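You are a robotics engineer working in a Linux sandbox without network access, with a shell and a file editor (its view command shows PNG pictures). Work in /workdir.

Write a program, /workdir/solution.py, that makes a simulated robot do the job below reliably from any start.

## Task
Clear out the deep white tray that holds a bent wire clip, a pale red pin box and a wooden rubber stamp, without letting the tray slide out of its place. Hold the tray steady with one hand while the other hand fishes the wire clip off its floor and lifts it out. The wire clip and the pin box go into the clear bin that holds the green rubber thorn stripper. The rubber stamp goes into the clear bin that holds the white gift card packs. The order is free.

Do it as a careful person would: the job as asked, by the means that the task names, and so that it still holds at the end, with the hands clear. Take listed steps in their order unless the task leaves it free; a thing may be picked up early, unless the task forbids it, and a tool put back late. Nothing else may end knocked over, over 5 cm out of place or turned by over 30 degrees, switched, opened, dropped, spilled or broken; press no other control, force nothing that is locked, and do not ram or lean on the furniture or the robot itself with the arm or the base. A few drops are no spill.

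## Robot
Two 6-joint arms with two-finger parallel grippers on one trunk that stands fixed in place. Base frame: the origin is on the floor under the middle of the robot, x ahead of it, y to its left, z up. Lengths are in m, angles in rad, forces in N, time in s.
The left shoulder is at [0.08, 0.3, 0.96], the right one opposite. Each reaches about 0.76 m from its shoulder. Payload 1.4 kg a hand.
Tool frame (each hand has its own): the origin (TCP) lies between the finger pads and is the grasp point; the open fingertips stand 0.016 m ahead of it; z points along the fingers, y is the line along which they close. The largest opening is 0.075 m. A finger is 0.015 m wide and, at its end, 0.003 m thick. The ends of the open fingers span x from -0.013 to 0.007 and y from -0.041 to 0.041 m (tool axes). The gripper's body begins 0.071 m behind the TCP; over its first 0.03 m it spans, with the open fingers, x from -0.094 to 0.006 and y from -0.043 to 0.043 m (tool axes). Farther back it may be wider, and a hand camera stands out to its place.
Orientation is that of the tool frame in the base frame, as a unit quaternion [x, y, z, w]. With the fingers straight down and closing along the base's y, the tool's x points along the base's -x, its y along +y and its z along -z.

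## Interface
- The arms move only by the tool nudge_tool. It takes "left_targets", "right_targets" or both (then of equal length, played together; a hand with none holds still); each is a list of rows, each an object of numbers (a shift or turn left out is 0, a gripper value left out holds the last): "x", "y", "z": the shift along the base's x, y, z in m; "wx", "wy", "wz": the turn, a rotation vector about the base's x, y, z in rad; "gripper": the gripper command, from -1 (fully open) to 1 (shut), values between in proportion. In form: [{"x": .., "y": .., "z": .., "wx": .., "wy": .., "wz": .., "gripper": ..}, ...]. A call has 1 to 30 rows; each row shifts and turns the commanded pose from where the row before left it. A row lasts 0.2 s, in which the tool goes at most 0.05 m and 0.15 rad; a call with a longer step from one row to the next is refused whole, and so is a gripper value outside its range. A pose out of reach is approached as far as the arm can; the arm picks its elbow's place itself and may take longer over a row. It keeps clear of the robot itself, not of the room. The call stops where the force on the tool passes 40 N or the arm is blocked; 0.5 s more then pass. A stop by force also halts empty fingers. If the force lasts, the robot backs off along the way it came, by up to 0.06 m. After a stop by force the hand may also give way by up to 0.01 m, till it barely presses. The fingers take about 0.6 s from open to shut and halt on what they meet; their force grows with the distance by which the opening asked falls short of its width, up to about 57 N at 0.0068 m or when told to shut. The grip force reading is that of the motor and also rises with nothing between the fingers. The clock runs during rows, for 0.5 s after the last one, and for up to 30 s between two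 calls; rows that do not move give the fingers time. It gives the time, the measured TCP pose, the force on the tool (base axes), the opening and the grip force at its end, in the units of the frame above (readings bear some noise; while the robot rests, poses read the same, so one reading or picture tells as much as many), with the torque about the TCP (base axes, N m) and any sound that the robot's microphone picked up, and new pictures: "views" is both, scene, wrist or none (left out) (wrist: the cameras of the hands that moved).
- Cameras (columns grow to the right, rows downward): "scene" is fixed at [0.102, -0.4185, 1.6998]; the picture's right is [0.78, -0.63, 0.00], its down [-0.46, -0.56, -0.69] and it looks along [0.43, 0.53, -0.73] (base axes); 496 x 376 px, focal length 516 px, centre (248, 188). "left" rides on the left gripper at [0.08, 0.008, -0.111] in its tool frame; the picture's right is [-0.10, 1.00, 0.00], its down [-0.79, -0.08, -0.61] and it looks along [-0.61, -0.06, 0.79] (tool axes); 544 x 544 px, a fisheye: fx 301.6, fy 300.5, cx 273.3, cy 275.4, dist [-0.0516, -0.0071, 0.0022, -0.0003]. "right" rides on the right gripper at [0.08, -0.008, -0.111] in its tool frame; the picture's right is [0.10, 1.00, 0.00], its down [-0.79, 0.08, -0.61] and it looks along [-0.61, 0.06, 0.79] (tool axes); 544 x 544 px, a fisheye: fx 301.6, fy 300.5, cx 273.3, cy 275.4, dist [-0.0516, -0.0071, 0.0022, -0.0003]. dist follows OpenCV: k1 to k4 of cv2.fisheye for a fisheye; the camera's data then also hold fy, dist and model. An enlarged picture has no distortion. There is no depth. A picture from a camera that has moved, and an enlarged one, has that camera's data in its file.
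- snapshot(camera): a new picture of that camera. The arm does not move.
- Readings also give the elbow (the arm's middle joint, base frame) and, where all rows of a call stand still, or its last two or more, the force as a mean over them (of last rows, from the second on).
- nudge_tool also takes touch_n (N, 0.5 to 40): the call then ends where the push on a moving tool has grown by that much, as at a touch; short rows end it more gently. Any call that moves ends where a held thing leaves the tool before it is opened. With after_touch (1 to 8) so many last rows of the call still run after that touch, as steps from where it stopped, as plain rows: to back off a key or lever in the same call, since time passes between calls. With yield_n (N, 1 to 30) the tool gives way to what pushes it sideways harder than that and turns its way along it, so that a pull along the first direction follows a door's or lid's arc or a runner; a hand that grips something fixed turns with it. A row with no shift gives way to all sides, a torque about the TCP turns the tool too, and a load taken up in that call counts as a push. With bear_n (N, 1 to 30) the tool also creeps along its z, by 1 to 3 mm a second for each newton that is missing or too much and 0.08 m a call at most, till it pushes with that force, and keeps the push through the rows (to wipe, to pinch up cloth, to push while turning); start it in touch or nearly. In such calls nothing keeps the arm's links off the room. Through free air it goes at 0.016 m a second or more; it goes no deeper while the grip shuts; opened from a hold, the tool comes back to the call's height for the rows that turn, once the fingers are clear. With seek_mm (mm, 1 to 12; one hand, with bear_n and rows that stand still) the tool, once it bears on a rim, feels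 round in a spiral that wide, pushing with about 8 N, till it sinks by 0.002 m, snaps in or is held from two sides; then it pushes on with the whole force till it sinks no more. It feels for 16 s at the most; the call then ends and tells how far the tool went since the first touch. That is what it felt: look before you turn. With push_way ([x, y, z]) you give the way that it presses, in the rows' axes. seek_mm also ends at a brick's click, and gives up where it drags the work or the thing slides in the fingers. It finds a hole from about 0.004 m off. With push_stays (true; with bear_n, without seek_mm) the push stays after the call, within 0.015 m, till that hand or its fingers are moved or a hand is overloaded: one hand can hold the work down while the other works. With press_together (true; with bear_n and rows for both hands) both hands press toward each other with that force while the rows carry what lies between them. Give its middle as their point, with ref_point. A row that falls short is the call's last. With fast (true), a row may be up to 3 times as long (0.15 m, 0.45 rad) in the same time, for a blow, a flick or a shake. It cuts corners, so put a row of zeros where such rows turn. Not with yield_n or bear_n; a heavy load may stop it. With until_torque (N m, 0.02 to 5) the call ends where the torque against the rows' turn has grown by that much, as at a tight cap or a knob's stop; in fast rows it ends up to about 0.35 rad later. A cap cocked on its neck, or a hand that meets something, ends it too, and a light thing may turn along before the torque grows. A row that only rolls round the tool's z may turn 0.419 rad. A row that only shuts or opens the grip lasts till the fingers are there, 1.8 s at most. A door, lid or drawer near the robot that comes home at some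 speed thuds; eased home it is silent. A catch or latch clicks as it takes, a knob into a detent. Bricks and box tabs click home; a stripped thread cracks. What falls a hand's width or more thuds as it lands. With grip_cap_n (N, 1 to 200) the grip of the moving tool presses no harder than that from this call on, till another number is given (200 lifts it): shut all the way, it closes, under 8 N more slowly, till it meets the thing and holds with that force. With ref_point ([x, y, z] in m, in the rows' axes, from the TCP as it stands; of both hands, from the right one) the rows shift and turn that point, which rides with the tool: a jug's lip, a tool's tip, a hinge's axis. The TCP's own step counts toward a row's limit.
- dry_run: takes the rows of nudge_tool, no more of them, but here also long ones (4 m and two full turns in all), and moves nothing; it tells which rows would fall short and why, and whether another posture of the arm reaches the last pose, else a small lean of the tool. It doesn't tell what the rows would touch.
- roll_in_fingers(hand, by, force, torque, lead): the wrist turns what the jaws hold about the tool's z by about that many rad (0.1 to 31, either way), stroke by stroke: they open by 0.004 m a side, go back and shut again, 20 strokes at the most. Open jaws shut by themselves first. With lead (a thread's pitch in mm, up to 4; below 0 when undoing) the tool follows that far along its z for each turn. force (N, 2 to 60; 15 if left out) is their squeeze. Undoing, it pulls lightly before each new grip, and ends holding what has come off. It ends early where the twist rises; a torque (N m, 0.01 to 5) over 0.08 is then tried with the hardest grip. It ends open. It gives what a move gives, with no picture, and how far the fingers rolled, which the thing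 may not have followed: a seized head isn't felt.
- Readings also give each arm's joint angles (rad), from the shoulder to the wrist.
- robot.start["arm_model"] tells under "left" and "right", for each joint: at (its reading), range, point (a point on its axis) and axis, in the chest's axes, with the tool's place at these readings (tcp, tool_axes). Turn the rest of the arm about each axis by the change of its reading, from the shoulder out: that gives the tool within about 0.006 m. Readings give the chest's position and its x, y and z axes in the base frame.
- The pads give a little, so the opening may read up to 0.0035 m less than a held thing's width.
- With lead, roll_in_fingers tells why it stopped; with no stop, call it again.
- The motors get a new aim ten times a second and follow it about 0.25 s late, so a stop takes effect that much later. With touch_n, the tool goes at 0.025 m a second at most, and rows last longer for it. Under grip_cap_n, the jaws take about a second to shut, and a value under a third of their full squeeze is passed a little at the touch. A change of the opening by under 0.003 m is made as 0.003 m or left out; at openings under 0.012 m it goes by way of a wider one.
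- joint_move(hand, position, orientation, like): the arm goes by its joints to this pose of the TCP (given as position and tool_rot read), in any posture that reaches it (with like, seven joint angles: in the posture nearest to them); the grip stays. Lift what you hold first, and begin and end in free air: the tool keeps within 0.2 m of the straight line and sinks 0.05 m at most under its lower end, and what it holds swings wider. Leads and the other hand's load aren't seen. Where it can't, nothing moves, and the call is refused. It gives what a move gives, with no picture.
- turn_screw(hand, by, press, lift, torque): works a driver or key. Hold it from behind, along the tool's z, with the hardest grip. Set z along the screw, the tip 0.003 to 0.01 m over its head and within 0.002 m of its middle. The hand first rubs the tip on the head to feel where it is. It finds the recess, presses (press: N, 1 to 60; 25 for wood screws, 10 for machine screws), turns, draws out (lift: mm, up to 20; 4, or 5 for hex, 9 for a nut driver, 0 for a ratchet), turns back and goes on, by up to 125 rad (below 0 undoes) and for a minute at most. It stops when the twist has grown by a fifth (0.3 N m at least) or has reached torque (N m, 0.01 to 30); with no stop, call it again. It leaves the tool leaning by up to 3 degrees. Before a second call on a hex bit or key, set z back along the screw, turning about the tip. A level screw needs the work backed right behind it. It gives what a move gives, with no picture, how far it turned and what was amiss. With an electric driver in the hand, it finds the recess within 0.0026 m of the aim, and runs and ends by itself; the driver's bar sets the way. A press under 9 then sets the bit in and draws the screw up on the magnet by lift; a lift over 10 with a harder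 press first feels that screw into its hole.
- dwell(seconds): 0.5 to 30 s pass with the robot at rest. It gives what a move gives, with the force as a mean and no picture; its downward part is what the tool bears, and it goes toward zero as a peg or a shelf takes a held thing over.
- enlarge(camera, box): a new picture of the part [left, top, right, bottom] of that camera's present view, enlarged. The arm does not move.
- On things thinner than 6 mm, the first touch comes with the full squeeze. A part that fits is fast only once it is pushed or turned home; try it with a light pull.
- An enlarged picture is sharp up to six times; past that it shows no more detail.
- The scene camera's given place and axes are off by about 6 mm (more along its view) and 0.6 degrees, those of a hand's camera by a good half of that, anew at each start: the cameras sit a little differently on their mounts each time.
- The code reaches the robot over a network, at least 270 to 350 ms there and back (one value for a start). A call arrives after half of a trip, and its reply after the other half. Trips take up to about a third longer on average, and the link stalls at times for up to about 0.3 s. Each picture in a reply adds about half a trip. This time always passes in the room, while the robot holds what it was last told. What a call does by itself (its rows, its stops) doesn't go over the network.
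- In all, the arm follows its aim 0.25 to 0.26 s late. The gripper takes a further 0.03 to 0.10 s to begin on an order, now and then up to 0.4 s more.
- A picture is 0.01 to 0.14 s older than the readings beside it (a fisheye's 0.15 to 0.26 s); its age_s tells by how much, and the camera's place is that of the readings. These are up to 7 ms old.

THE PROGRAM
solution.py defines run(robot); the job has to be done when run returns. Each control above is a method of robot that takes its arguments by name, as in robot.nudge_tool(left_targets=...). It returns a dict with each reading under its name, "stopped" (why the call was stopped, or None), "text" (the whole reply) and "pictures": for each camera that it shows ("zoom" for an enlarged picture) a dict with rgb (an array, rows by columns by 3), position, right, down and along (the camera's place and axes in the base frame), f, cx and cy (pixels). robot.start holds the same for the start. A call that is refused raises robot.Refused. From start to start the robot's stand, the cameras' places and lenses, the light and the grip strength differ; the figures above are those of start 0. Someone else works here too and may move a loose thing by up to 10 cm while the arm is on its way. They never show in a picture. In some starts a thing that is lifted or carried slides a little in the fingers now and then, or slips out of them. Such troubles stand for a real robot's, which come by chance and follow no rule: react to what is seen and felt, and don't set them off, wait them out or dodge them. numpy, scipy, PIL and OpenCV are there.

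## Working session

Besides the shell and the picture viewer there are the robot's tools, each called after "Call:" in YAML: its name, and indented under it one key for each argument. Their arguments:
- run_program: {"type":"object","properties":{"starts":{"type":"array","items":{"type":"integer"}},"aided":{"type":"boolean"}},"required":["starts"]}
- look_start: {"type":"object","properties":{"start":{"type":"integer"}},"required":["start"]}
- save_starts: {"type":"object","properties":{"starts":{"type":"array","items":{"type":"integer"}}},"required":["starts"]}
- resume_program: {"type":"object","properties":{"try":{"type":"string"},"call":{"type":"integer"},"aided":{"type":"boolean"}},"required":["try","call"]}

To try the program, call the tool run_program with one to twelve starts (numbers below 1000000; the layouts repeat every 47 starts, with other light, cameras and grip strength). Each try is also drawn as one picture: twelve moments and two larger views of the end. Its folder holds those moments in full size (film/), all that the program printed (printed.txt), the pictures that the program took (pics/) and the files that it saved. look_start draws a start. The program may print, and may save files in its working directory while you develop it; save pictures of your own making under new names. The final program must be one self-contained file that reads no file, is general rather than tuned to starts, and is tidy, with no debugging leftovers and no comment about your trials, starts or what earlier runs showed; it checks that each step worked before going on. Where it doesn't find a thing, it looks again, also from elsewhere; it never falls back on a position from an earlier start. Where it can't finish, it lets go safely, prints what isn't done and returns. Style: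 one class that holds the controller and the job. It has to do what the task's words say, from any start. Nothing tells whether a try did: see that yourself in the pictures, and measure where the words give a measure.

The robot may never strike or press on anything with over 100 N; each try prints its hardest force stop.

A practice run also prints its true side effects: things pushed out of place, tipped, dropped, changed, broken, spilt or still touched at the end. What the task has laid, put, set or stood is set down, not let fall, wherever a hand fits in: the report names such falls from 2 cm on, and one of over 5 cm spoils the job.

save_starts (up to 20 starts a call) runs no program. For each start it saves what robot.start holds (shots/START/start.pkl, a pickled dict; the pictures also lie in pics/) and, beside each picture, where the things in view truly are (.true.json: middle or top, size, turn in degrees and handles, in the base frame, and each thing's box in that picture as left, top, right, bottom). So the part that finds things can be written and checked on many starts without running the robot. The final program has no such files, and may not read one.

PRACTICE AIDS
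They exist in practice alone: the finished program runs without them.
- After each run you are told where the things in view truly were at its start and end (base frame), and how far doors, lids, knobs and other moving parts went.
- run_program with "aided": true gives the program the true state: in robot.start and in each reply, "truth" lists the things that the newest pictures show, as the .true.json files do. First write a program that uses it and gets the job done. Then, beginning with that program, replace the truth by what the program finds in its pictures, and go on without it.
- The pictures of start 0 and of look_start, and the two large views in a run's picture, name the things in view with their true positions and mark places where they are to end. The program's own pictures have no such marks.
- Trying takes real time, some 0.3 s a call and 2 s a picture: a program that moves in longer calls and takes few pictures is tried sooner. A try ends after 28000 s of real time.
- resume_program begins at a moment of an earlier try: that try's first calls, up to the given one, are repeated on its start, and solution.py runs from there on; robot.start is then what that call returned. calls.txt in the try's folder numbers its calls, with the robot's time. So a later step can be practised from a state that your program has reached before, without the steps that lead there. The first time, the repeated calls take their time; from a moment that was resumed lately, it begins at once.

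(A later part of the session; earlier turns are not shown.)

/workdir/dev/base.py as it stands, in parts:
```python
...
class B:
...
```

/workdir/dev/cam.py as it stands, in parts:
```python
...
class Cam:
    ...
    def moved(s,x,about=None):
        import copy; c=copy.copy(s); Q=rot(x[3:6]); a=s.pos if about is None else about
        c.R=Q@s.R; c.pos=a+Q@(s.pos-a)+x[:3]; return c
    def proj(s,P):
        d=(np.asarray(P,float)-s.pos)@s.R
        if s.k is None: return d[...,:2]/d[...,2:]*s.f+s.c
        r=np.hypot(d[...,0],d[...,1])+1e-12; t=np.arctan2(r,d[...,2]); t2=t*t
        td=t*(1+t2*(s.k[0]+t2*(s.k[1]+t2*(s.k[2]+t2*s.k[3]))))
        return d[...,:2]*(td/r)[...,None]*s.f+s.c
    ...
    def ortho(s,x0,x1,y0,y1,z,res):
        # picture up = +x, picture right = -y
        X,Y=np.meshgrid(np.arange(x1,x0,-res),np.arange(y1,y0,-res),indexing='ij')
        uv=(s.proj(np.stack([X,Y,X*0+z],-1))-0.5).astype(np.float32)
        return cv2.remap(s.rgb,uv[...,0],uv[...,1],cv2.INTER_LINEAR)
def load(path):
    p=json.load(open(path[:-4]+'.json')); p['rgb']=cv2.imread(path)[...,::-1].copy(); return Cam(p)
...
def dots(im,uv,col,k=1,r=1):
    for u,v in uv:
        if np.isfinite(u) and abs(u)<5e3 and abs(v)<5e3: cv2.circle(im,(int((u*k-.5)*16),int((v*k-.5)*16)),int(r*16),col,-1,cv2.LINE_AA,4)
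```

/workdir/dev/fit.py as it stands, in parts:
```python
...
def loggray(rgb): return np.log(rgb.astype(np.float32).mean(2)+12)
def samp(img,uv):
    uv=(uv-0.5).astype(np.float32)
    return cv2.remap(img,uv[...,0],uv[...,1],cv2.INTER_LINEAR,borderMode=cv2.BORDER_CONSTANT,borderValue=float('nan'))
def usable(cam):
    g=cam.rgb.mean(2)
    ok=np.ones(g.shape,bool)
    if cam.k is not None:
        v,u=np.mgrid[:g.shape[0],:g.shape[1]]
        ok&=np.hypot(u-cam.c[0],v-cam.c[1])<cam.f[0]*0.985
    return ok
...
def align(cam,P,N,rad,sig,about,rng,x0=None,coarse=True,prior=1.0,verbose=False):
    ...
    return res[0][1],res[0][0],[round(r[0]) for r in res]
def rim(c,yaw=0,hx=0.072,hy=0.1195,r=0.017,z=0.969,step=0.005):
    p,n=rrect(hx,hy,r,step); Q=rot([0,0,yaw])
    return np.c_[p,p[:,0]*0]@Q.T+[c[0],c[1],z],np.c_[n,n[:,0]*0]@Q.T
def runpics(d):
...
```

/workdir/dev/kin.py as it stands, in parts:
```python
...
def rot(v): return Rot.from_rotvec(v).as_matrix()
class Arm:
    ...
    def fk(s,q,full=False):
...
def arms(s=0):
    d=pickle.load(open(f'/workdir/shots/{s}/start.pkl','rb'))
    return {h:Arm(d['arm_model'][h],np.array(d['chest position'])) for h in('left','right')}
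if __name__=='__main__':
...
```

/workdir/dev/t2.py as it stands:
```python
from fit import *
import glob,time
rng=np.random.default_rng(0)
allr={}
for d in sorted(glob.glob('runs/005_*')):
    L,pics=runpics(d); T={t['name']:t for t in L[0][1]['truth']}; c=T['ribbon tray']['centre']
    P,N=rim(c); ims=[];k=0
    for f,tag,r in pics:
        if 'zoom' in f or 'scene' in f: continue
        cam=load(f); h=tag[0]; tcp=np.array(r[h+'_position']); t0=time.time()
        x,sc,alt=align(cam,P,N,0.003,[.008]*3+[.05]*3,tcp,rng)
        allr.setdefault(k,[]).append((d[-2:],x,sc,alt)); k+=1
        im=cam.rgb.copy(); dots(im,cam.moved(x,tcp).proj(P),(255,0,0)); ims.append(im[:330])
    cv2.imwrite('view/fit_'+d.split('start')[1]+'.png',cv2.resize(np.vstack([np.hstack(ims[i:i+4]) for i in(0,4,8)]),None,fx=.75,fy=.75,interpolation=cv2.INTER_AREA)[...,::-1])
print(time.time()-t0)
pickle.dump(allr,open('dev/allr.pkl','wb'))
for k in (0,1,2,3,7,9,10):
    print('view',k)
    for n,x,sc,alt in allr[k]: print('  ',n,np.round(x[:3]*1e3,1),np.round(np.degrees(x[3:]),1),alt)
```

View /workdir/view/fit_21.png

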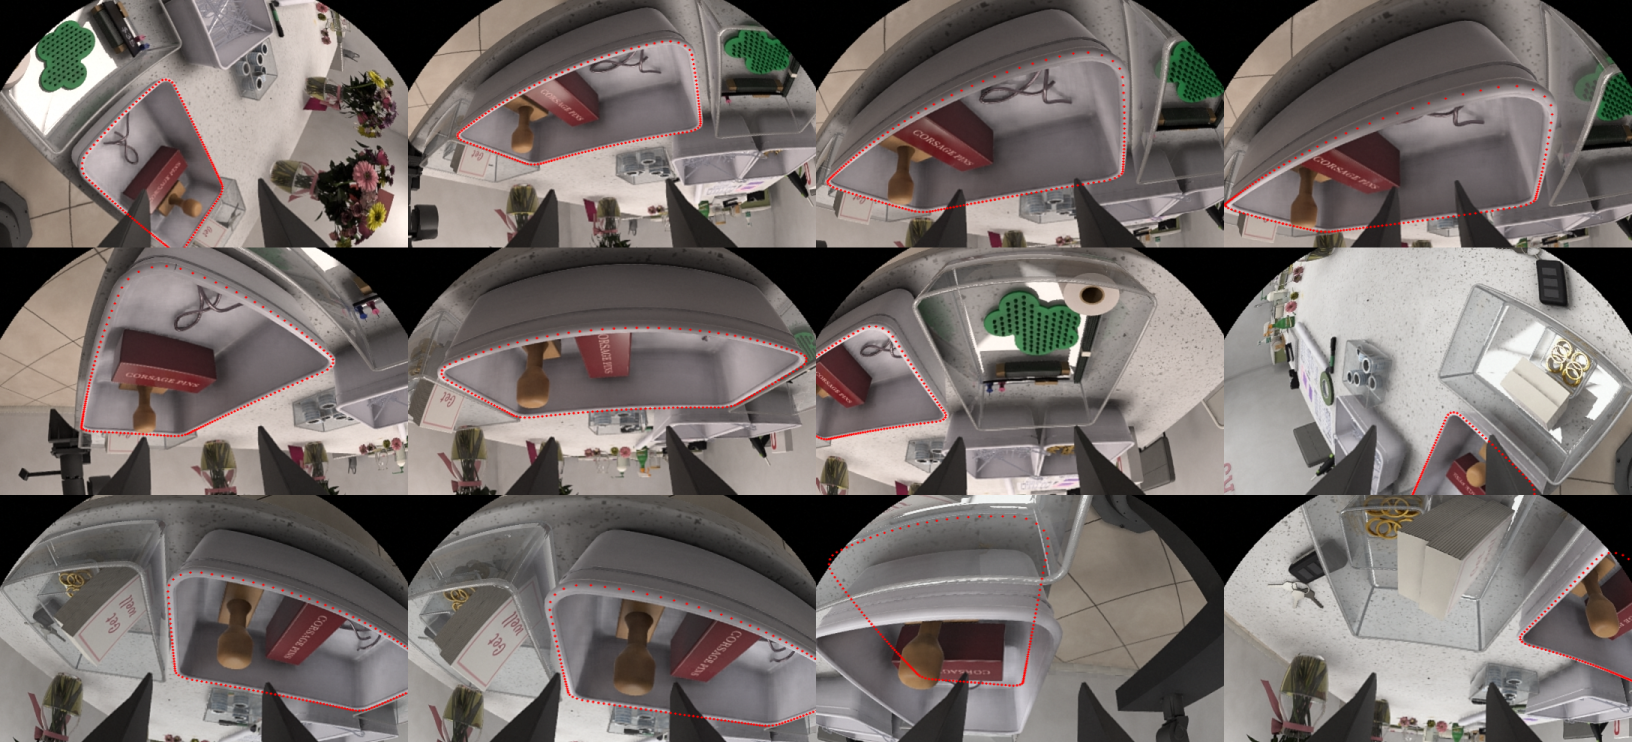

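```bash
cd /workdir; cat > dev/t3.py <<'E'
from fit import *
import glob
# finger silhouettes drawn on the tool plane x=0.007
outs=[]
for d in sorted(glob.glob('runs/005_*'))[:6]:
    L,pics=runpics(d)
    for h in('left','right'):
        ims=[]
        for f,tag,r in pics:
            if tag[0]!=h or 'zoom' in f or 'scene' in f or r[h+'_grip_width']<0.07: continue
            cam=load(f); p=np.array(r[h+'_position']);R=Rot.from_quat(r[h+'_tool_rot']).as_matrix()
            Z,Y=np.meshgrid(np.arange(0.03,-0.07,-0.0004),np.arange(-0.075,0.075,0.0004),indexing='ij')
            uv=cam.proj(np.stack([Z*0+0.007,Y,Z],-1)@R.T+p)
            ims.append(np.nan_to_num(samp(cam.rgb.astype(np.float32).mean(2),uv)))
        print(d,h,np.round((cam.pos-p)@R,4),cam.f,cam.c,cam.k)
        m=np.clip(np.max(ims,0)*1.3,0,255).astype(np.uint8); m=cv2.cvtColor(m,cv2.COLOR_GRAY2BGR)
        for y in(-0.0375,0.0375,-0.041,0.041): cv2.line(m,(int((y+.075)/.0004),0),(int((y+.075)/.0004),30),(0,0,255))
        for z in (0.016,0,-0.02,-0.04): cv2.line(m,(150,int((0.03-z)/.0004)),(220,int((0.03-z)/.0004)),(0,0,255))
        outs.append(m)
cv2.imwrite('view/m.png',np.vstack([np.hstack(outs[i:i+4]) for i in(0,4,8)]))
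E
python3 dev/t3.py
```

```text
runs/005_start0 left [ 0.0803  0.0073 -0.1112] [301.6 300.5] [273.3 275.4] [-0.0516 -0.0071  0.0022 -0.0003]
runs/005_start0 right [ 0.0795 -0.008  -0.1107] [301.6 300.5] [273.3 275.4] [-0.0516 -0.0071  0.0022 -0.0003]
runs/005_start1 left [ 0.0796  0.0079 -0.1116] [301.6 300.5] [273.3 275.4] [-0.0516 -0.0071  0.0022 -0.0003]
runs/005_start1 right [ 0.0799 -0.0069 -0.1114] [301.6 300.5] [273.3 275.4] [-0.0516 -0.0071  0.0022 -0.0003]
runs/005_start11 left [ 0.0776  0.0081 -0.1087] [301.6 300.5] [273.3 275.4] [-0.0516 -0.0071  0.0022 -0.0003]
runs/005_start11 right [ 0.0796 -0.0075 -0.1112] [301.6 300.5] [273.3 275.4] [-0.0516 -0.0071  0.0022 -0.0003]
runs/005_start13 left [ 0.0797  0.0081 -0.1115] [301.6 300.5] [273.3 275.4] [-0.0516 -0.0071  0.0022 -0.0003]
runs/005_start13 right [ 0.081  -0.0072 -0.1115] [301.6 300.5] [273.3 275.4] [-0.0516 -0.0071  0.0022 -0.0003]
runs/005_start19 left [ 0.0799  0.0082 -0.1117] [301.6 300.5] [273.3 275.4] [-0.0516 -0.0071  0.0022 -0.0003]
runs/005_start19 right [ 0.0807 -0.0071 -0.1114] [301.6 300.5] [273.3 275.4] [-0.0516 -0.0071  0.0022 -0.0003]
runs/005_start20 left [ 0.0799  0.0076 -0.1115] [301.6 300.5] [273.3 275.4] [-0.0516 -0.0071  0.0022 -0.0003]
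runs/005_start20 right [ 0.0798 -0.0081 -0.1107] [301.6 300.5] [273.3 275.4] [-0.0516 -0.0071  0.0022 -0.0003]
```

View /workdir/view/m.png

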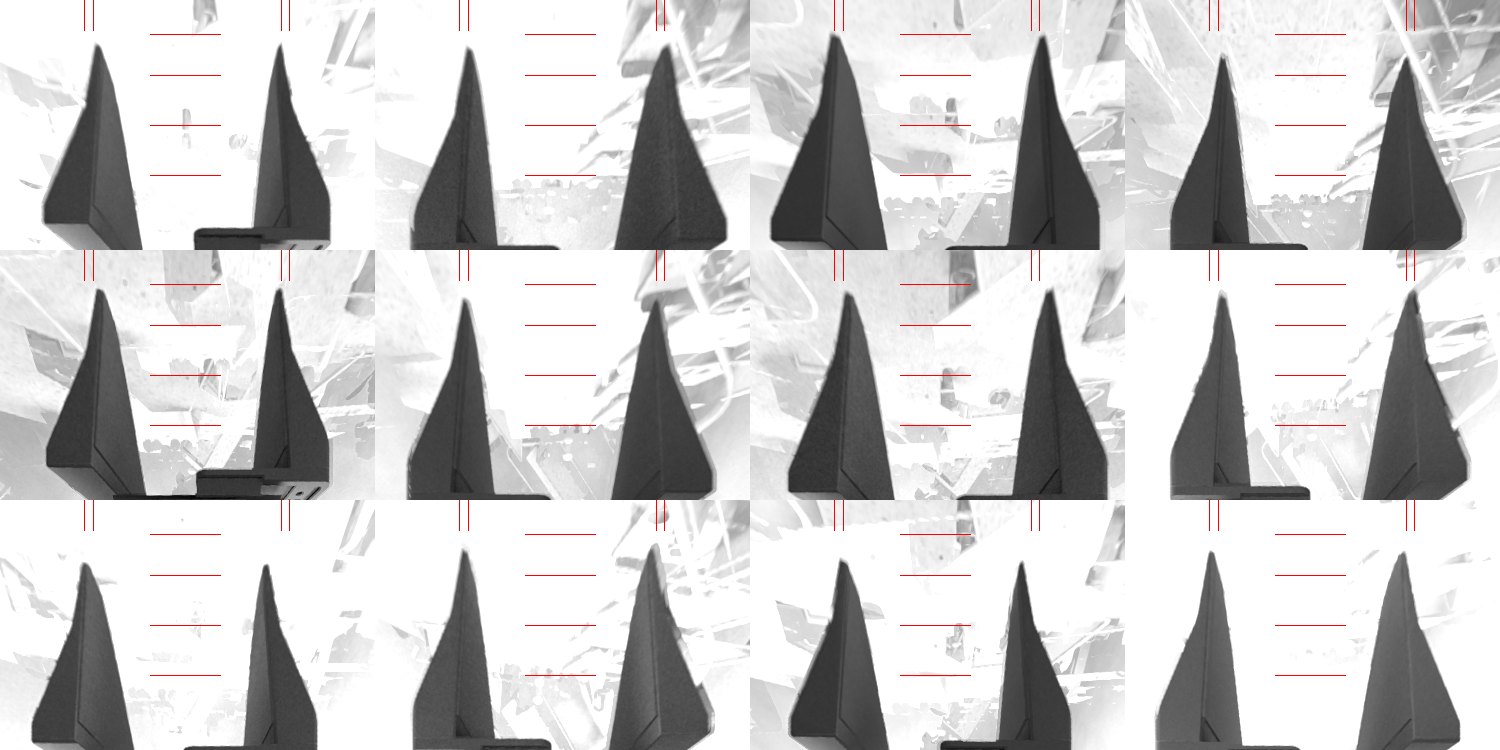

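```bash
cd /workdir; cat > dev/t4.py <<'E'
from fit import *
import glob
from scipy.optimize import least_squares
# nominal mount
M={}
for h in('left','right'):
    ps=[];Rs=[]
    for s in range(36):
        d=pickle.load(open(f'shots/{s}/start.pkl','rb')); c=Cam(d['pictures'][h]); R=Rot.from_quat(d[h+'_tool_rot']).as_matrix()
        ps.append((c.pos-d[h+'_position'])@R); Rs.append(R.T@c.R)
    Rm=Rot.from_matrix(Rs).mean(); M[h]=(np.mean(ps,0),Rm.as_matrix())
    print(h,np.round(M[h][0],4),np.round(np.std(ps,0),4),np.round(M[h][1].T,4),np.degrees((Rot.from_matrix(Rs)*Rm.inv()).as_rotvec().std(0)))
pickle.dump(M,open('dev/mount.pkl','wb'))
data=[]
def add(name,h,cam,g):
    cam.pos,cam.R=M[h]; g=cv2.GaussianBlur(g,(0,0),0.7)
    data.append((name,h,cam,g))
for d in sorted(glob.glob('runs/005_*'))+['runs/004_start2']:
    L,pics=runpics(d)
    for h in('left','right'):
        ims=[load(f) for f,tag,r in pics if tag[0]==h and 'zoom' not in f and 'scene' not in f and r[h+'_grip_width']>0.07]
        add(d,h,ims[0],np.median([c.rgb.astype(np.float32).mean(2) for c in ims],0).astype(np.float32))
zs=np.array([0.012,0.006,0,-0.008,-0.016,-0.024,-0.032,-0.04,-0.048])
t=np.array([.0035,.0045,.0055,.008,.011,.0145,.018,.021,.024]); xf=-0.013-(0.016-zs)*0.55
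def model(t,xf,zt):
    P=[];D=[]
    for s in(-1,1):
        for k,z in enumerate(zs): P.append([0.007,s*(0.0375+t[k]),z]);D.append([0,s,0])
        for k,z in enumerate(zs): P.append([xf[k],s*0.0375,z]);D.append([0,-s,0])
        P.append([0.007,s*0.039,zt]);D.append([0,0,1])
    return np.array(P),np.array(D,float)
off=np.zeros((len(data),3)); zt=0.016
P,D=model(t,xf,zt)
for i,(n,h,cam,g) in enumerate(data):
    best=None
    G=np.stack(np.meshgrid(*[np.arange(-.012,.0121,.0015)]*3),-1).reshape(-1,3)
    a=samp(g,cam.proj(P+G[:,None]+D*0.0012));b=samp(g,cam.proj(P+G[:,None]-D*0.0012))
    off[i]=G[np.nanmean(np.tanh((a-b)/60),1).argmax()]
for it in range(4):
    P,D=model(t,xf,zt); obs=[]
    for i,(n,h,cam,g) in enumerate(data):
        u=cam.proj(P+off[i]); nn=cam.proj(P+off[i]+D*1e-3)-u; nn/=np.linalg.norm(nn,axis=1,keepdims=True)
        s=np.arange(-6,6.01,0.1); q=u[:,None]+nn[:,None]*s[None,:,None]
        gr=samp(g,q+nn[:,None])-samp(g,q-nn[:,None]); gr=ndi.gaussian_filter1d(gr,5,axis=1)
        obs.append((u+nn*s[gr.argmax(1)][:,None],nn,gr.max(1)>15))
    def res(v):
        P,D=model(v[:9],v[9:18],0.016); o=v[18:].reshape(-1,3); r=[]
        for i,(n,h,cam,g) in enumerate(data):
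            u,nn,ok=obs[i]; r.append(((cam.proj(P+o[i])-u)*nn).sum(1)*ok)
        return np.r_[np.concatenate(r),o.ravel()/0.004*0.3]
    r=least_squares(res,np.r_[t,xf,off.ravel()],loss='soft_l1',f_scale=0.5,x_scale=1e-3)
    t,xf,off=r.x[:9],r.x[9:18],r.x[18:].reshape(-1,3)
    print('rms',np.sqrt(np.mean(r.fun**2)),np.median(np.abs(r.fun)))
print('t',np.round(t,4),'xf',np.round(xf,4)); print('mean',off.mean(0),'std',off.std(0)); print(np.round(off*1e3,1).tolist())
pickle.dump({(n,h):off[i] for i,(n,h,_,_) in enumerate(data)},open('dev/off.pkl','wb'))
E
python3 dev/t4.py
```

```text
left [ 0.0802  0.0079 -0.1115] [0.0005 0.0004 0.0005] [[-9.790e-02  9.952e-01  1.000e-04]
 [-7.870e-01 -7.740e-02 -6.121e-01]
 [-6.091e-01 -6.000e-02  7.908e-01]] [0.07476618 0.05840145 0.06610423]
right [ 0.08   -0.0077 -0.1113] [0.0006 0.0006 0.0003] [[ 9.700e-02  9.953e-01 -3.000e-04]
 [-7.872e-01  7.660e-02 -6.119e-01]
 [-6.090e-01  5.960e-02  7.909e-01]] [0.07620525 0.05688224 0.07791315]
rms 0.8814826694737181 0.36495454821746875
rms 0.7895970016156978 0.25332172558107524
rms 0.7200780920068789 0.24924054857498718
rms 0.8280687835342407 0.2108327009322728
t [0.0026 0.0037 0.0047 0.0062 0.009  0.0124 0.0157 0.0191 0.0223] xf [-0.0099 -0.0155 -0.0198 -0.025  -0.0304 -0.0356 -0.0413 -0.0469 -0.0556]
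mean [-0.00064582 -0.0002015  -0.00332499] std [0.00282139 0.00222034 0.00356172]
[[-3.4, 0.2, 2.9], [2.5, 2.5, -8.3], [6.3, 0.2, -10.1], [-2.3, 0.7, -3.8], [-2.6, -0.1, 4.2], [-3.6, -0.8, -0.7], [3.9, 4.1, -7.8], [-1.2, 1.3, -1.1], [-4.0, -6.1, -4.3], [-1.0, -1.8, -2.5], [-5.1, -3.0, -1.5], [-0.0, -1.7, -6.5], [-2.1, -1.4, -5.7], [-0.8, 3.0, -5.5], [-0.3, 2.3, 1.3], [0.1, -0.1, -4.9], [1.2, -2.7, 1.1], [-0.7, -1.0, -3.9], [1.8, -0.2, -7.8], [-2.4, -1.9, -3.3], [-2.3, -0.9, -4.5], [-3.6, 1.1, -0.6], [6.0, 1.3, -7.2], [-1.2, 3.4, -2.0], [0.3, -2.5, 0.6], [-2.3, -1.1, -4.5]]
```

```bash
cd /workdir; cat > dev/t5.py <<'E'
from fit import *
import glob
from kin import Arm
from scipy.optimize import least_squares
allr=pickle.load(open('dev/allr.pkl','rb')); off=pickle.load(open('dev/off.pkl','rb')); mean=np.array([-0.0006,0,-0.0033])
sets=[]
for j,d in enumerate(sorted(glob.glob('runs/005_*'))):
    L,pics=runpics(d); st=L[0][1]; pics=[p for p in pics if 'zoom' not in p[0] and 'scene' not in p[0]]
    for h in('left','right'):
        A=Arm(st['arm_model'][h],np.array(st['chest position'])); S=[]
        for k,(f,tag,r) in enumerate(pics):
            _,x,sc,alt=allr[k][j]
            if tag[0]!=h or sc<55 or k in(6,11) or (d.endswith('t21') and k>9): continue
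            q=np.array(r[h+'_joint angles']); p=np.array(r[h+'_position']); R=Rot.from_quat(r[h+'_tool_rot']).as_matrix()
            pf,Rf,pts,axs=A.fk(q,True)
            e=x.copy(); e[:3]+=rot(x[3:])@R@(off[(d,h)]-mean)
            J=np.vstack([np.cross(axs,p-pts).T,axs.T])
            # gravity torque: unit masses at elbow, wrist, hand
            ms=[(pts[2],2,1.0),(pts[3],3,0.8),((pts[5]+p)/2,6,1.0)]
            tau=np.array([sum(m*9.8*np.cross(c-pts[i],[0,0,-1.])@axs[i] for c,n,m in ms if i<n) for i in range(6)])
            S.append(dict(k=k,e=e,J=J,tau=tau,R=R,fkerr=np.r_[pf-p,Rot.from_matrix(Rf@R.T).as_rotvec()]))
        sets.append((d,h,S))
print('fk err',np.abs([s['fkerr'] for _,_,S in sets for s in S]).mean(0))
W=np.r_[[1/0.001]*3,[1/0.005]*3]
def solve(S,comp,sq=0.04,sm=0.0015):
    A=[];b=[]
    for s in S:
        Mm=np.zeros((6,6));Mm[:3,:3]=s['R'];Mm[3:,3:]=s['R']
        A.append(np.c_[s['J'],Mm]*W[:,None]); b.append((s['e']-s['J']@(comp*s['tau']))*W)
    A.append(np.diag(1/np.r_[[sq]*6,[sm]*3,[0.005]*3])); b.append(np.zeros(12))
    A=np.vstack(A);b=np.concatenate(b); v=np.linalg.lstsq(A,b,rcond=None)[0]; return v,b-A@v
def rep(comp,pr=False):
    rs=[];vs=[]
    for d,h,S in sets:
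        v,r=solve(S,comp); r=r[:-12].reshape(-1,6)/W; vs.append(v)
        rs+=[(s['k'],x) for s,x in zip(S,r)]
        if pr: print(d[-3:],h[0],np.round(np.degrees(v[:6]),1),np.round(v[6:9]*1e3,1),np.round(np.abs(r[:,:3]).max()*1e3,1))
    for k in sorted(set(k for k,_ in rs)):
        a=np.array([x for kk,x in rs if kk==k])*np.r_[[1e3]*3,[57.3]*3]; print(k,np.round(a.mean(0),1),np.round(a.std(0),1))
    print(np.round(np.degrees(np.mean(vs,0)[:6]),2),np.round(np.degrees(np.std(vs,0)[:6]),2),np.round(np.mean(vs,0)[6:9]*1e3,1))
rep(np.zeros(6),True)
r=least_squares(lambda c:np.concatenate([solve(S,c)[1] for _,_,S in sets]),np.zeros(6),x_scale=1e-3); print(r.x); rep(r.x)
E
python3 dev/t5.py
```

```text
fk err [0.00020235 0.00022648 0.00029694 0.00085285 0.00092843 0.00088812]
rt0 l [-0.1  0.2  0.1  0.6  0.1  4. ] [-2.6  0.2  3.6] 3.3
rt0 r [-0.1  0.4  0.8  0.2 -0.2  0.4] [-2.   1.4  1.9] 4.2
rt1 l [ 0.6 -0.4  1.  -0.9  0.4  0.5] [-0.3 -0.8  2.5] 3.0
rt1 r [-1.6  3.  -1.8  3.  -1.8  0.8] [-4.6  1.3 -0.8] 5.0
t11 l [-0.1 -0.6  1.3 -0.7 -1.4 -1.8] [1.  0.3 1.3] 3.0
t11 r [-0.6 -0.   2.  -1.1 -0.8  4.2] [-6.  -0.6  4.1] 3.0
t13 l [-0.1  2.  -1.5  2.   0.8  0.4] [-2.8 -3.3  3. ] 2.6
t13 r [ 0.1 -1.7  3.4 -3.3 -0.7  3.3] [-1.9 -0.7  2.1] 2.2
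t19 l [ 0.3 -1.   1.6 -1.4 -0.9  2.5] [0.5 0.9 2.3] 5.8
t19 r [ 1.   0.3  0.8 -0.6  1.8 -4.8] [-4.2  1.1  3. ] 3.4
t20 l [-0.9  0.   1.2 -0.1 -2.2 -2.7] [-3.  -1.5  3.8] 4.5
t20 r [ 0.7 -4.8  8.1 -7.1 -1.1  2. ] [-1.7 -2.3  2.5] 5.2
t21 l [ 0.3 -0.   0.7 -0.7  0.4  2.2] [-1.3 -0.6  0.5] 1.9
t21 r [-0.7  2.7 -0.9  2.4  0.3 -1.8] [-3.8  1.6 -1.5] 3.9
t24 l [-0.6  3.3 -2.8  4.5  1.4  4.4] [-6.6 -1.8  7.2] 3.9
t24 r [ 0.5 -3.   4.9 -4.2 -0.9  2. ] [ 0.8 -2.5  3.9] 5.1
t26 l [-0.3  1.7 -1.2  2.3 -0.  -1.9] [-3.4 -2.4  3.7] 3.0
t26 r [ 0.9 -2.   3.9 -3.5  0.5 -1.4] [-2.1 -0.5  2.3] 2.7
rt4 l [-1.   1.7 -1.4  3.  -0.9  0.5] [-3.4 -2.8  4.2] 3.1
rt4 r [ 0.7 -0.3  1.6 -1.3  1.  -3. ] [-3.5  0.6  2.6] 2.4
rt6 l [-1.2  2.2 -1.5  3.5 -1.8 -0.7] [-5.  -0.8  4.2] 2.9
rt6 r [ 0.1  0.2  1.  -0.9 -0.3 -0.9] [-2.2  1.5  2.8] 3.1
rt9 l [ 0.6 -0.4  0.9 -0.6  0.4 -2.1] [-1.4 -0.4  3.3] 3.7
rt9 r [ 0.4 -3.5  5.8 -5.2 -1.8 -2.4] [-0.  -1.3  3. ] 9.0
0 [-0.  -0.3  0.5 -0.1 -0.  -0.1] [1.1 0.6 1.3 0.2 0.2 0.1]
1 [ 0.2 -0.1 -1.1 -0.  -0.1 -0.2] [1.  2.2 1.3 0.5 0.2 0.5]
2 [-1.1 -1.2  1.   0.3  0.2  0.1] [0.8 1.  0.9 0.3 0.2 0.5]
3 [ 2.   0.2  0.5 -0.2 -0.1  0.1] [0.5 0.8 0.8 0.1 0.2 0.2]
4 [-2.1 -0.8 -0.1  0.4 -0.3  0.5] [1.3 0.8 0.7 0.2 0.4 0.5]
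5 [ 1.2  1.8 -1.1 -0.3  0.2 -0.3] [1.  2.  0.7 0.5 0.3 0.7]
7 [-1.4  1.9  1.4 -0.   0.  -0. ] [1.7 1.4 1.7 0.4 0.3 0.4]
8 [ 1.6 -1.9 -3.2  0.3 -0.3  0.2] [1.1 0.9 1.7 0.3 0.3 0.3]
9 [ 0.5  0.4 -1.2  0.2  0.2  0.4] [1.  0.7 1.2 0.1 0.3 0.4]
10 [-2.3 -1.   2.2 -0.4 -0.8 -0.7] [0.8 1.  2.7 0.5 0.6 0.3]
[-0.04 -0.    1.17 -0.42 -0.33  0.15] [0.68 1.99 2.54 2.8  1.06 2.47] [-2.5 -0.6  2.7]
[ 0.          0.00107073  0.00407969 -0.00718866  0.0180119  -0.00766069]
0 [ 0.5 -0.2  0.1 -0.   0.   0. ] [1.1 0.6 1.3 0.2 0.2 0.1]
1 [ 0.2 -0.2 -1.6  0.   0.  -0.2] [1.  2.2 1.3 0.5 0.2 0.5]
2 [-1.1 -1.2  1.1  0.3  0.2  0.1] [0.8 1.  1.  0.3 0.2 0.5]
3 [ 2.1  0.1  0.9 -0.2 -0.1  0. ] [0.5 0.8 0.8 0.1 0.2 0.2]
4 [-2.1 -1.1  0.2  0.2 -0.3  0.3] [1.3 0.8 0.7 0.2 0.4 0.5]
5 [ 1.   2.1 -0.9 -0.2  0.1 -0.1] [1.  2.  0.7 0.5 0.3 0.7]
7 [-1.1  1.4  1.3 -0.2  0.1 -0.2] [1.7 1.3 1.7 0.4 0.3 0.4]
8 [ 1.4 -1.9 -3.3  0.2 -0.3  0.1] [1.1 0.9 1.8 0.3 0.3 0.3]
9 [ 0.4  0.4 -0.9  0.1  0.2  0.4] [1.  0.7 1.2 0.1 0.3 0.4]
10 [-2.2 -0.2  2.2 -0.1 -0.7 -0.6] [0.8 1.  2.7 0.5 0.6 0.3]
[-0.05 -0.66  0.02  0.03 -0.21  0.16] [0.68 2.01 2.57 2.83 1.05 2.47] [-2.8 -0.7  3.4]
```

```bash
cd /workdir; cat > dev/t6.py <<'E'
from fit import *
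import glob
from scipy.optimize import least_squares
allr=pickle.load(open('dev/allr.pkl','rb')); rng=np.random.default_rng(0)
items=[]
for j,d in enumerate(sorted(glob.glob('runs/005_*'))):
    L,pics=runpics(d); c={t['name']:t for t in L[0][1]['truth']}['ribbon tray']['centre']
    cam=load(pics[0][0]); P,N=rim(c); a=np.array([c[0],c[1],0.969])
    x,sc,alt=align(cam,P,N,0.003,[.012]*3+[.01]*3,a,rng); print(d,np.round(x[:3]*1e3,1),np.round(np.degrees(x[3:]),2),alt)
    items.append((cam.moved(x,a),c,'s'))
    pics=[p for p in pics if 'zoom' not in p[0] and 'scene' not in p[0]]
    for k,(f,tag,r) in enumerate(pics):
        _,x,sc,alt=allr[k][j]
        if sc<65 or k in(6,7,11): continue
        items.append((load(f).moved(x,np.array(r[tag[0]+'_position'])),c,'w'))
# residuals of measured edges as a function of the view's elevation, in mm across the line of sight
rows=[]
for cam,c,kind in items:
    P,N=rim(c); Lg=loggray(cam.rgb); Lg[~usable(cam)]=np.nan
    T=np.cross(N,[0,0,1.]); view=P-cam.pos; side=np.cross(T,view); side/=np.linalg.norm(side,axis=1,keepdims=True); side*=np.sign((side*N).sum(1))[:,None]
    s=np.arange(-0.009,0.00901,0.00025)
    prof=np.mean([samp(Lg,cam.proj(P[:,None]+side[:,None]*s[None,:,None]+T[:,None]*a)) for a in(-.002,0,.002)],0)
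    ang=np.degrees(np.arcsin(side[:,2]))  # + : far rim (outer silhouette on top)
    for a,p in zip(ang,prof):
        if np.isfinite(p).all(): rows.append((kind,a,p))
for kind in 'sw':
  for lo,hi in[(-80,-60),(-60,-40),(-40,-15),(-15,15),(15,40),(40,60),(60,80)]:
    p=np.array([r[2] for r in rows if r[0]==kind and lo<r[1]<hi])
    if len(p)<20: continue
    g=np.gradient(p,axis=1); m=np.median(g,0)*4
    print(kind,lo,hi,len(p),'rise at %.2f (%.3f) fall at %.2f (%.3f)'%(s[m.argmax()]*1e3,m.max(),s[m.argmin()]*1e3,m.min()),np.round(np.median(p-p[:,36:37],0)[::4]*100).astype(int))
E
python3 dev/t6.py
```

```text
runs/005_start0 [ 16.4  15.7 -14.1] [ 0.49 -0.1   0.29] [106]
runs/005_start1 [ -6.5  -0.6 -24.2] [ 0.05 -0.58  0.45] [92]
runs/005_start11 [ 5.2 -2.6 -8.7] [0.89 0.07 0.53] [98]
runs/005_start13 [ -1.8 -15.3 -17.2] [-0.27 -0.01 -0.55] [104]
runs/005_start19 [ -6.7 -18.8  -8.1] [-0.69  0.32 -0.05] [96]
runs/005_start20 [ -7.1  15.8 -21.7] [-0.2   0.03  0.67] [91]
runs/005_start21 [ -5.5 -16.1 -17. ] [ 0.51  0.08 -0.59] [84]
runs/005_start24 [ -2.5 -11.2 -20.7] [-0.87  0.3  -0.21] [93]
runs/005_start26 [ -3.2  -7.2 -13.3] [-0.55 -1.16  0.44] [105]
runs/005_start4 [ -5.5  19.7 -17. ] [ 0.67 -0.8  -0.68] [95]
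runs/005_start6 [ -1.4  23.7 -38.7] [0.26 0.82 0.73] [96]
runs/005_start9 [-15.6 -11.3 -23.3] [ 0.02  0.45 -0.24] [101]
s -60 -40 48 rise at -2.25 (0.541) fall at 1.75 (-0.189) [-63 -58 -47 -45 -40 -40 -38   0   4   0 -10 -29 -41 -41 -41 -42 -44 -50
 -38]
s -40 -15 507 rise at -2.25 (0.476) fall at 2.00 (-0.240) [-46 -46 -46 -46 -46 -47 -43  -1   2   0 -10 -30 -42 -49 -49 -43 -39 -40
 -39]
s -15 15 569 rise at -2.25 (0.149) fall at 2.50 (-0.210) [-49 -49 -48 -46 -37 -30 -24 -15  -1   0  -1  -9 -30 -31 -32 -32 -32 -33
 -32]
s 15 40 392 rise at -2.50 (0.237) fall at 1.75 (-0.313) [-34 -35 -36 -36 -34 -39 -40 -18 -11   0   0 -31 -42 -41 -39 -39 -39 -39
 -39]
s 40 60 212 rise at -2.75 (0.228) fall at 1.75 (-0.361) [-30 -31 -31 -31 -31 -38 -37 -17  -7   0  -2 -34 -37 -39 -33 -29 -32 -36
 -27]
w -60 -40 1514 rise at -2.50 (0.192) fall at 0.25 (-0.206) [ -6  -7  -7  -8  -8 -10   2  24  18   0 -20 -31 -33 -39 -39 -41 -44 -43
 -43]
w -40 -15 2141 rise at -2.25 (0.310) fall at 1.75 (-0.199) [-33 -33 -33 -33 -33 -33 -30   0   7   0 -16 -34 -47 -52 -51 -53 -57 -45
 -43]
w -15 15 2094 rise at -2.75 (0.081) fall at 3.00 (-0.103) [-32 -30 -28 -26 -24 -21 -13  -4   0   0  -4 -12 -21 -30 -34 -37 -37 -38
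 -38]
w 15 40 1439 rise at -2.50 (0.158) fall at 2.00 (-0.088) [-53 -51 -44 -42 -42 -42 -36 -21 -10   0  -1 -10 -19 -22 -24 -25 -27 -30
 -34]
w 40 60 780 rise at -2.25 (0.174) fall at 1.75 (-0.122) [-34 -34 -34 -36 -40 -45 -39 -23  -8   0  -3 -18 -26 -25 -19 -17 -17 -19
 -19]
w 60 80 6411 rise at -3.00 (0.215) fall at 0.25 (-0.039) [-37 -37 -37 -39 -44 -45 -28  -7   0   0  -3  -4  -4  -5  -6  -6  -6  -7
  -7]
```

```bash
cd /workdir; cat > dev/t7.py <<'E'
from fit import *
import glob
from scipy.optimize import least_squares
allr=pickle.load(open('dev/allr.pkl','rb')); rng=np.random.default_rng(0)
items=[]
for j,d in enumerate(sorted(glob.glob('runs/005_*'))):
    L,pics=runpics(d); c={t['name']:t for t in L[0][1]['truth']}['ribbon tray']['centre']
    cam=load(pics[0][0]); P,N=rim(c); a=np.array([c[0],c[1],0.969])
    x,sc,alt=align(cam,P,N,0.0023,[.016]*3+[.01]*3,a,rng)
    items.append((cam,x,a,c,'s'))
    pics=[p for p in pics if 'zoom' not in p[0] and 'scene' not in p[0]]
    for k,(f,tag,r) in enumerate(pics):
        _,x,sc,alt=allr[k][j]
        if k in(0,2,4) and j%2: items.append((load(f),x,np.array(r[tag[0]+'_position']),c,'w'))
def ev(hx,hy,r,rad,kind):
    S=[];X=[]
    for cam,x,a,c,k in items:
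        if k!=kind: continue
        P,N=rim(c,hx=hx,hy=hy,r=r,z=0.970)
        x,sc,_=align(cam,P,N,rad,[.016]*3+[.01]*3 if k=='s' else [.012]*3+[.05]*3,a,rng,x0=x,coarse=False,prior=0.2); S.append(sc);X.append(x[:3]@cam.R)
    print(kind,hx,hy,r,rad,np.round(np.mean(S),1),np.round(np.mean(X,0)*1e3,1),np.round(np.std(X,0)*1e3,1))
for kind in 'sw':
    for hx in(0.073,0.0735,0.074,0.0745,0.075,0.0755): ev(hx,0.122,0.018,0.0023,kind)
    for r in(0.014,0.016,0.02,0.022): ev(0.0745,0.122,r,0.0023,kind)
    for rad in(0.002,0.0026): ev(0.0745,0.122,0.018,rad,kind)
E
python3 dev/t7.py
```

```text
s 0.073 0.122 0.018 0.0023 114.2 [1.8 1.5 8.6] [8.3 6.  6.9]
s 0.0735 0.122 0.018 0.0023 114.8 [1.9 1.3 4.2] [8.5 6.  6. ]
s 0.074 0.122 0.018 0.0023 115.1 [ 2.   1.  -0.4] [8.7 6.1 5.1]
s 0.0745 0.122 0.018 0.0023 115.1 [ 2.2  0.7 -5.5] [8.9 6.2 4.6]
s 0.075 0.122 0.018 0.0023 114.9 [  2.2   0.4 -10. ] [9.1 6.3 4.8]
s 0.0755 0.122 0.018 0.0023 114.5 [  2.4   0.  -14.6] [9.4 6.4 5.3]
s 0.0745 0.122 0.014 0.0023 112.7 [ 2.2  0.7 -7.9] [9.  6.2 4.4]
s 0.0745 0.122 0.016 0.0023 114.9 [ 2.2  0.7 -6.6] [8.9 6.2 4.8]
s 0.0745 0.122 0.02 0.0023 113.0 [ 2.2  0.8 -3.8] [8.8 6.2 4.7]
s 0.0745 0.122 0.022 0.0023 108.6 [ 2.1  0.9 -3.3] [8.8 6.3 4.2]
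s 0.0745 0.122 0.018 0.002 113.1 [ 2.2  0.7 -5.9] [9.  6.2 4.3]
s 0.0745 0.122 0.018 0.0026 112.5 [ 2.1  0.8 -4.6] [8.8 6.2 5.1]
w 0.073 0.122 0.018 0.0023 93.7 [-3.9 -5.7  3.9] [6.2 6.9 5.4]
w 0.0735 0.122 0.018 0.0023 94.2 [-3.9 -5.2  3.2] [5.9 7.1 5.4]
w 0.074 0.122 0.018 0.0023 94.6 [-3.9 -4.7  2.4] [5.8 7.1 5.3]
w 0.0745 0.122 0.018 0.0023 94.6 [-4.  -4.2  1.7] [5.8 7.2 5.3]
w 0.075 0.122 0.018 0.0023 94.5 [-4.2 -3.6  1. ] [5.7 7.4 5.2]
w 0.0755 0.122 0.018 0.0023 94.3 [-4.2 -2.9  0.3] [5.7 7.7 5.2]
w 0.0745 0.122 0.014 0.0023 93.7 [-3.7 -3.7  1.1] [5.8 7.2 5.1]
w 0.0745 0.122 0.016 0.0023 94.4 [-3.9 -4.   1.5] [5.9 7.2 5.2]
w 0.0745 0.122 0.02 0.0023 93.8 [-4.2 -4.3  2.1] [6.  7.4 5.2]
w 0.0745 0.122 0.022 0.0023 92.5 [-4.5 -4.5  2.3] [5.8 7.3 5.3]
w 0.0745 0.122 0.018 0.002 94.7 [-4.  -4.2  1.5] [5.8 7.2 5.3]
w 0.0745 0.122 0.018 0.0026 91.8 [-4.3 -3.7  1.7] [5.7 7.3 5.2]
```

```bash
cd /workdir; sed -i 's/hx=0.072,hy=0.1195,r=0.017,z=0.969/hx=0.0742,hy=0.1217,r=0.017,z=0.970/' dev/fit.py; sed -i 's/P,N,0.003,\[.008\]\*3/P,N,0.0022,[.011]*3/' dev/t2.py; python3 dev/t2.py >/dev/null; python3 dev/t5.py | tail -23 | head -11
cat > dev/t8.py <<'E'
from fit import *
import glob
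rng=np.random.default_rng(0); Z=[]
for j,d in enumerate(sorted(glob.glob('runs/005_*'))+['runs/004_start2']):
    L,pics=runpics(d); c={t['name']:t for t in L[0][1]['truth']}['ribbon tray']['centre']
    cam=load(pics[0][0]); P,N=rim(c); a=np.array([c[0],c[1],0.970])
    x,sc,alt=align(cam,P,N,0.0022,[.012]*3+[.01]*3,a,rng)
    cams=[load(p[0]).moved(x,a) for p in pics[:4]]
    for k in cams: k.pos=k.pos-[c[0],c[1],0.9]
    Z.append((d,cams))
pickle.dump(Z,open('dev/Z.pkl','wb'))
ims=[]
for d,cams in Z[:12]:
    o=cams[1].ortho(-0.035,0.055,0.005,0.105,0.008,0.00025); ims.append(o)
cv2.imwrite('view/m.png',np.vstack([np.hstack(ims[i:i+4]) for i in(0,4,8)])[...,::-1])
print([np.round(c[1].pos,2).tolist() for d,c in Z])
E
python3 dev/t8.py
```

```text
0 [-0.2 -0.5  1.1  0.1  0.  -0.1] [1.1 0.7 1.2 0.1 0.1 0.1]
1 [-0.3 -0.6 -0.1 -0.1 -0.  -0.3] [0.5 0.5 0.8 0.1 0.1 0.1]
2 [ 0.1 -0.4 -0.2 -0.1 -0.  -0. ] [0.2 0.6 0.6 0.1 0.1 0.2]
3 [ 0.6 -0.1 -0.1 -0.1  0.  -0.2] [0.3 0.5 0.9 0.1 0.1 0.2]
4 [-1.9  0.8  0.8  0.3 -0.2  0.7] [1.2 0.8 0.5 0.1 0.3 0.3]
5 [ 1.   0.7 -1.7 -0.  -0.   0.1] [0.6 0.7 0.8 0.1 0.1 0.1]
7 [-0.5  0.6  1.1 -0.   0.   0.1] [0.5 0.6 1.  0.2 0.2 0.4]
8 [ 0.5 -1.2 -1.5  0.1 -0.   0. ] [0.7 0.5 1.5 0.1 0.2 0.2]
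9 [ 0.2  0.5 -1.9  0.1 -0.2  0.3] [1.1 0.8 1.4 0.1 0.2 0.2]
10 [-1.4 -0.5  1.8 -0.3 -0.5 -0.5] [1.1 0.7 2.2 0.5 0.5 0.3]
[ 0.05 -0.28  0.56  0.36  0.01  0.17] [0.77 2.01 2.35 2.64 1.08 2.47] [ 1.1 -0.6  0.6]
[[-0.44, -0.48, 0.8], [0.39, 0.49, 0.74], [-0.07, 0.69, 0.67], [-0.35, 0.57, 0.79], [-0.08, 0.52, 0.89], [-0.04, -0.73, 0.64], [0.09, 0.61, 0.7], [-0.04, 0.54, 0.81], [0.46, 0.2, 0.83], [0.39, -0.51, 0.66], [-0.47, -0.61, 1.15], [-0.12, 0.48, 0.85], [0.48, -0.21, 0.82]]
```

View /workdir/view/m.png

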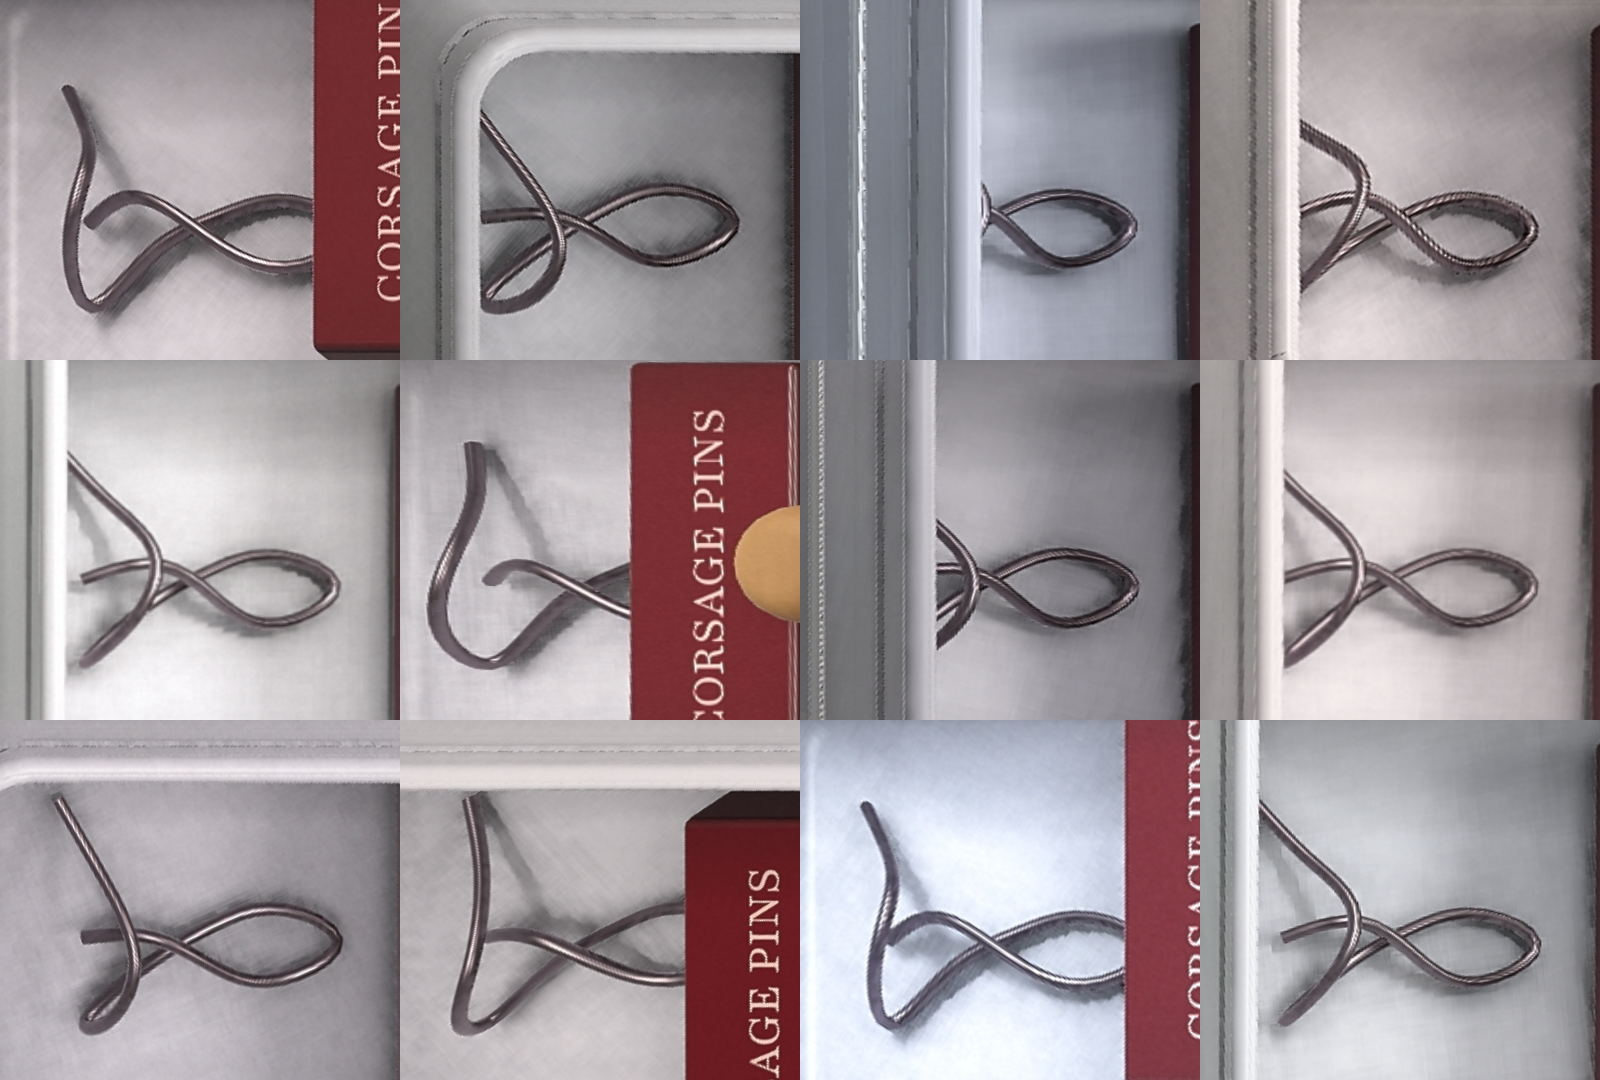

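```bash
cd /workdir; cat > dev/t9.py <<'E'
from fit import *
from scipy.interpolate import CubicSpline
from scipy.optimize import least_squares
Z=pickle.load(open('dev/Z.pkl','rb'))
def inside_rim(cam,P,m=0.004):
    d=P-cam.pos; q=cam.pos+d*((0.07-cam.pos[2])/d[...,2])[...,None]
    a=np.abs(q[...,:2])-[0.0742-0.017,0.1217-0.017]
    return np.linalg.norm(np.maximum(a,0),axis=-1)<0.017-m
# start points: (x,y,z) read off a view from (0.46,0.2,0.83) drawn at z=0.008
raw=[(.0358,.0905,.006),(.025,.0845,.010),(.0137,.0787,.017),(.003,.074,.023),(-.005,.0717,.025),(-.0175,.075,.021),(-.021,.0825,.009),(-.0125,.0725,.006),(-.0005,.0575,.006),(.006,.046,.006),(.007,.0375,.006),(.005,.027,.006),(0,.0205,.006),(-.007,.027,.007),(-.0105,.0375,.008),(-.008,.048,.010),(-.003,.0575,.012),(.0007,.07,.014),(.0007,.0845,.012)]
cp=np.array([0.46,0.2,0.83]); K=np.array([np.array([x,y,.008])+(cp-[x,y,.008])*(z-.008)/(cp[2]-.008) for x,y,z in raw])
t=np.r_[0,np.cumsum(np.linalg.norm(np.diff(K,axis=0),axis=1))]; tt=np.linspace(0,t[-1],120); B=CubicSpline(t,np.eye(len(t)))(tt)
views=[]
for d,cams in Z:
    c=cams[1]; g=loggray(c.rgb); k=c.f[0]/np.linalg.norm(c.pos)*0.001
    g=cv2.morphologyEx(g,cv2.MORPH_OPEN,np.ones((5,5),np.uint8)); bg=cv2.medianBlur(c.rgb.mean(2).astype(np.uint8),int(k*16)|1).astype(np.float32)
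    dark=np.clip((np.log(bg+12)-g-0.15)/0.35,0,1); rgb=c.rgb.astype(int); red=ndi.binary_dilation(ndi.binary_closing(rgb[...,0]>1.7*rgb[...,1]+8,iterations=8),iterations=8)
    views.append((c,dark.astype(np.float32),red.astype(np.float32),k))
K0=K.copy()
for s in(2.5,1.5,1.0,0.8):
    maps=[cv2.GaussianBlur(dk,(0,0),s*k) for c,dk,red,k in views]
    P=B@K; vis=[inside_rim(c,P)&(samp(red,c.proj(P)[None])[0]<0.5) for c,dk,red,k in views]
    def f(v):
        K=v.reshape(-1,3)*1e-3;P=B@K; e=0
        for (c,_,_,_),m,ok in zip(views,maps,vis):
            u=c.proj(P[ok])-0.5; e-=ndi.map_coordinates(m,[u[:,1],u[:,0]],order=1).sum()
        tang=np.gradient(K0,axis=0);tang/=np.linalg.norm(tang,axis=1,keepdims=True)
        return e+5e6*(((K-K0)*tang).sum(1)**2).sum()+5e7*(np.diff(P,3,axis=0)**2).sum()
    r=minimize(f,K.ravel()*1e3,method='L-BFGS-B',options=dict(eps=0.05,maxiter=40)); K=r.x.reshape(-1,3)*1e-3; print(r.fun)
P=B@K; s=np.r_[0,np.cumsum(np.linalg.norm(np.diff(P,axis=0),axis=1))]; print('len',s[-1])
Q=np.c_[[np.interp(np.linspace(0,s[-1],27),s,P[:,i]) for i in range(3)]].T
print(np.round(Q*1e3,1).tolist()); print('com',Q.mean(0),Q.min(0),Q.max(0)); pickle.dump(P,open('dev/clip.pkl','wb'))
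ims=[]
for i in(0,1,4,5,8,9):
    c=views[i][0]; im=c.rgb.copy(); dots(im,c.proj(P[::2]),(0,255,0)); ims.append(im[60:330,80:430])
cv2.imwrite('view/m.png',np.vstack([np.hstack(ims[:3]),np.hstack(ims[3:])])[...,::-1])
E
python3 dev/t9.py
```

```text
-700.3278679675177
-926.7284516940584
-1085.4261353151883
-1147.0766841034551
len 0.2186549985301227
[[32.8, 90.5, 2.3], [27.6, 86.1, 7.1], [21.6, 81.8, 11.2], [15.4, 77.9, 15.3], [9.1, 74.6, 19.9], [1.5, 73.9, 23.0], [-6.4, 76.3, 22.5], [-13.2, 79.7, 19.0], [-18.5, 82.8, 13.3], [-18.3, 81.0, 6.5], [-12.9, 74.8, 5.0], [-7.4, 68.5, 5.5], [-2.5, 61.8, 6.6], [1.5, 54.4, 6.3], [4.5, 46.6, 4.9], [6.2, 38.5, 4.4], [5.5, 30.1, 4.5], [1.4, 23.0, 5.0], [-6.0, 24.0, 5.4], [-10.0, 31.3, 5.6], [-10.6, 39.5, 6.6], [-8.0, 47.1, 8.8], [-3.5, 53.8, 11.2], [0.9, 60.9, 12.5], [3.3, 68.9, 12.2], [3.0, 76.9, 10.1], [-0.1, 83.9, 6.6]]
com [0.00062812 0.06254523 0.00967346] [-0.01846718  0.02295567  0.00225527] [0.03277824 0.09051736 0.02299789]
```

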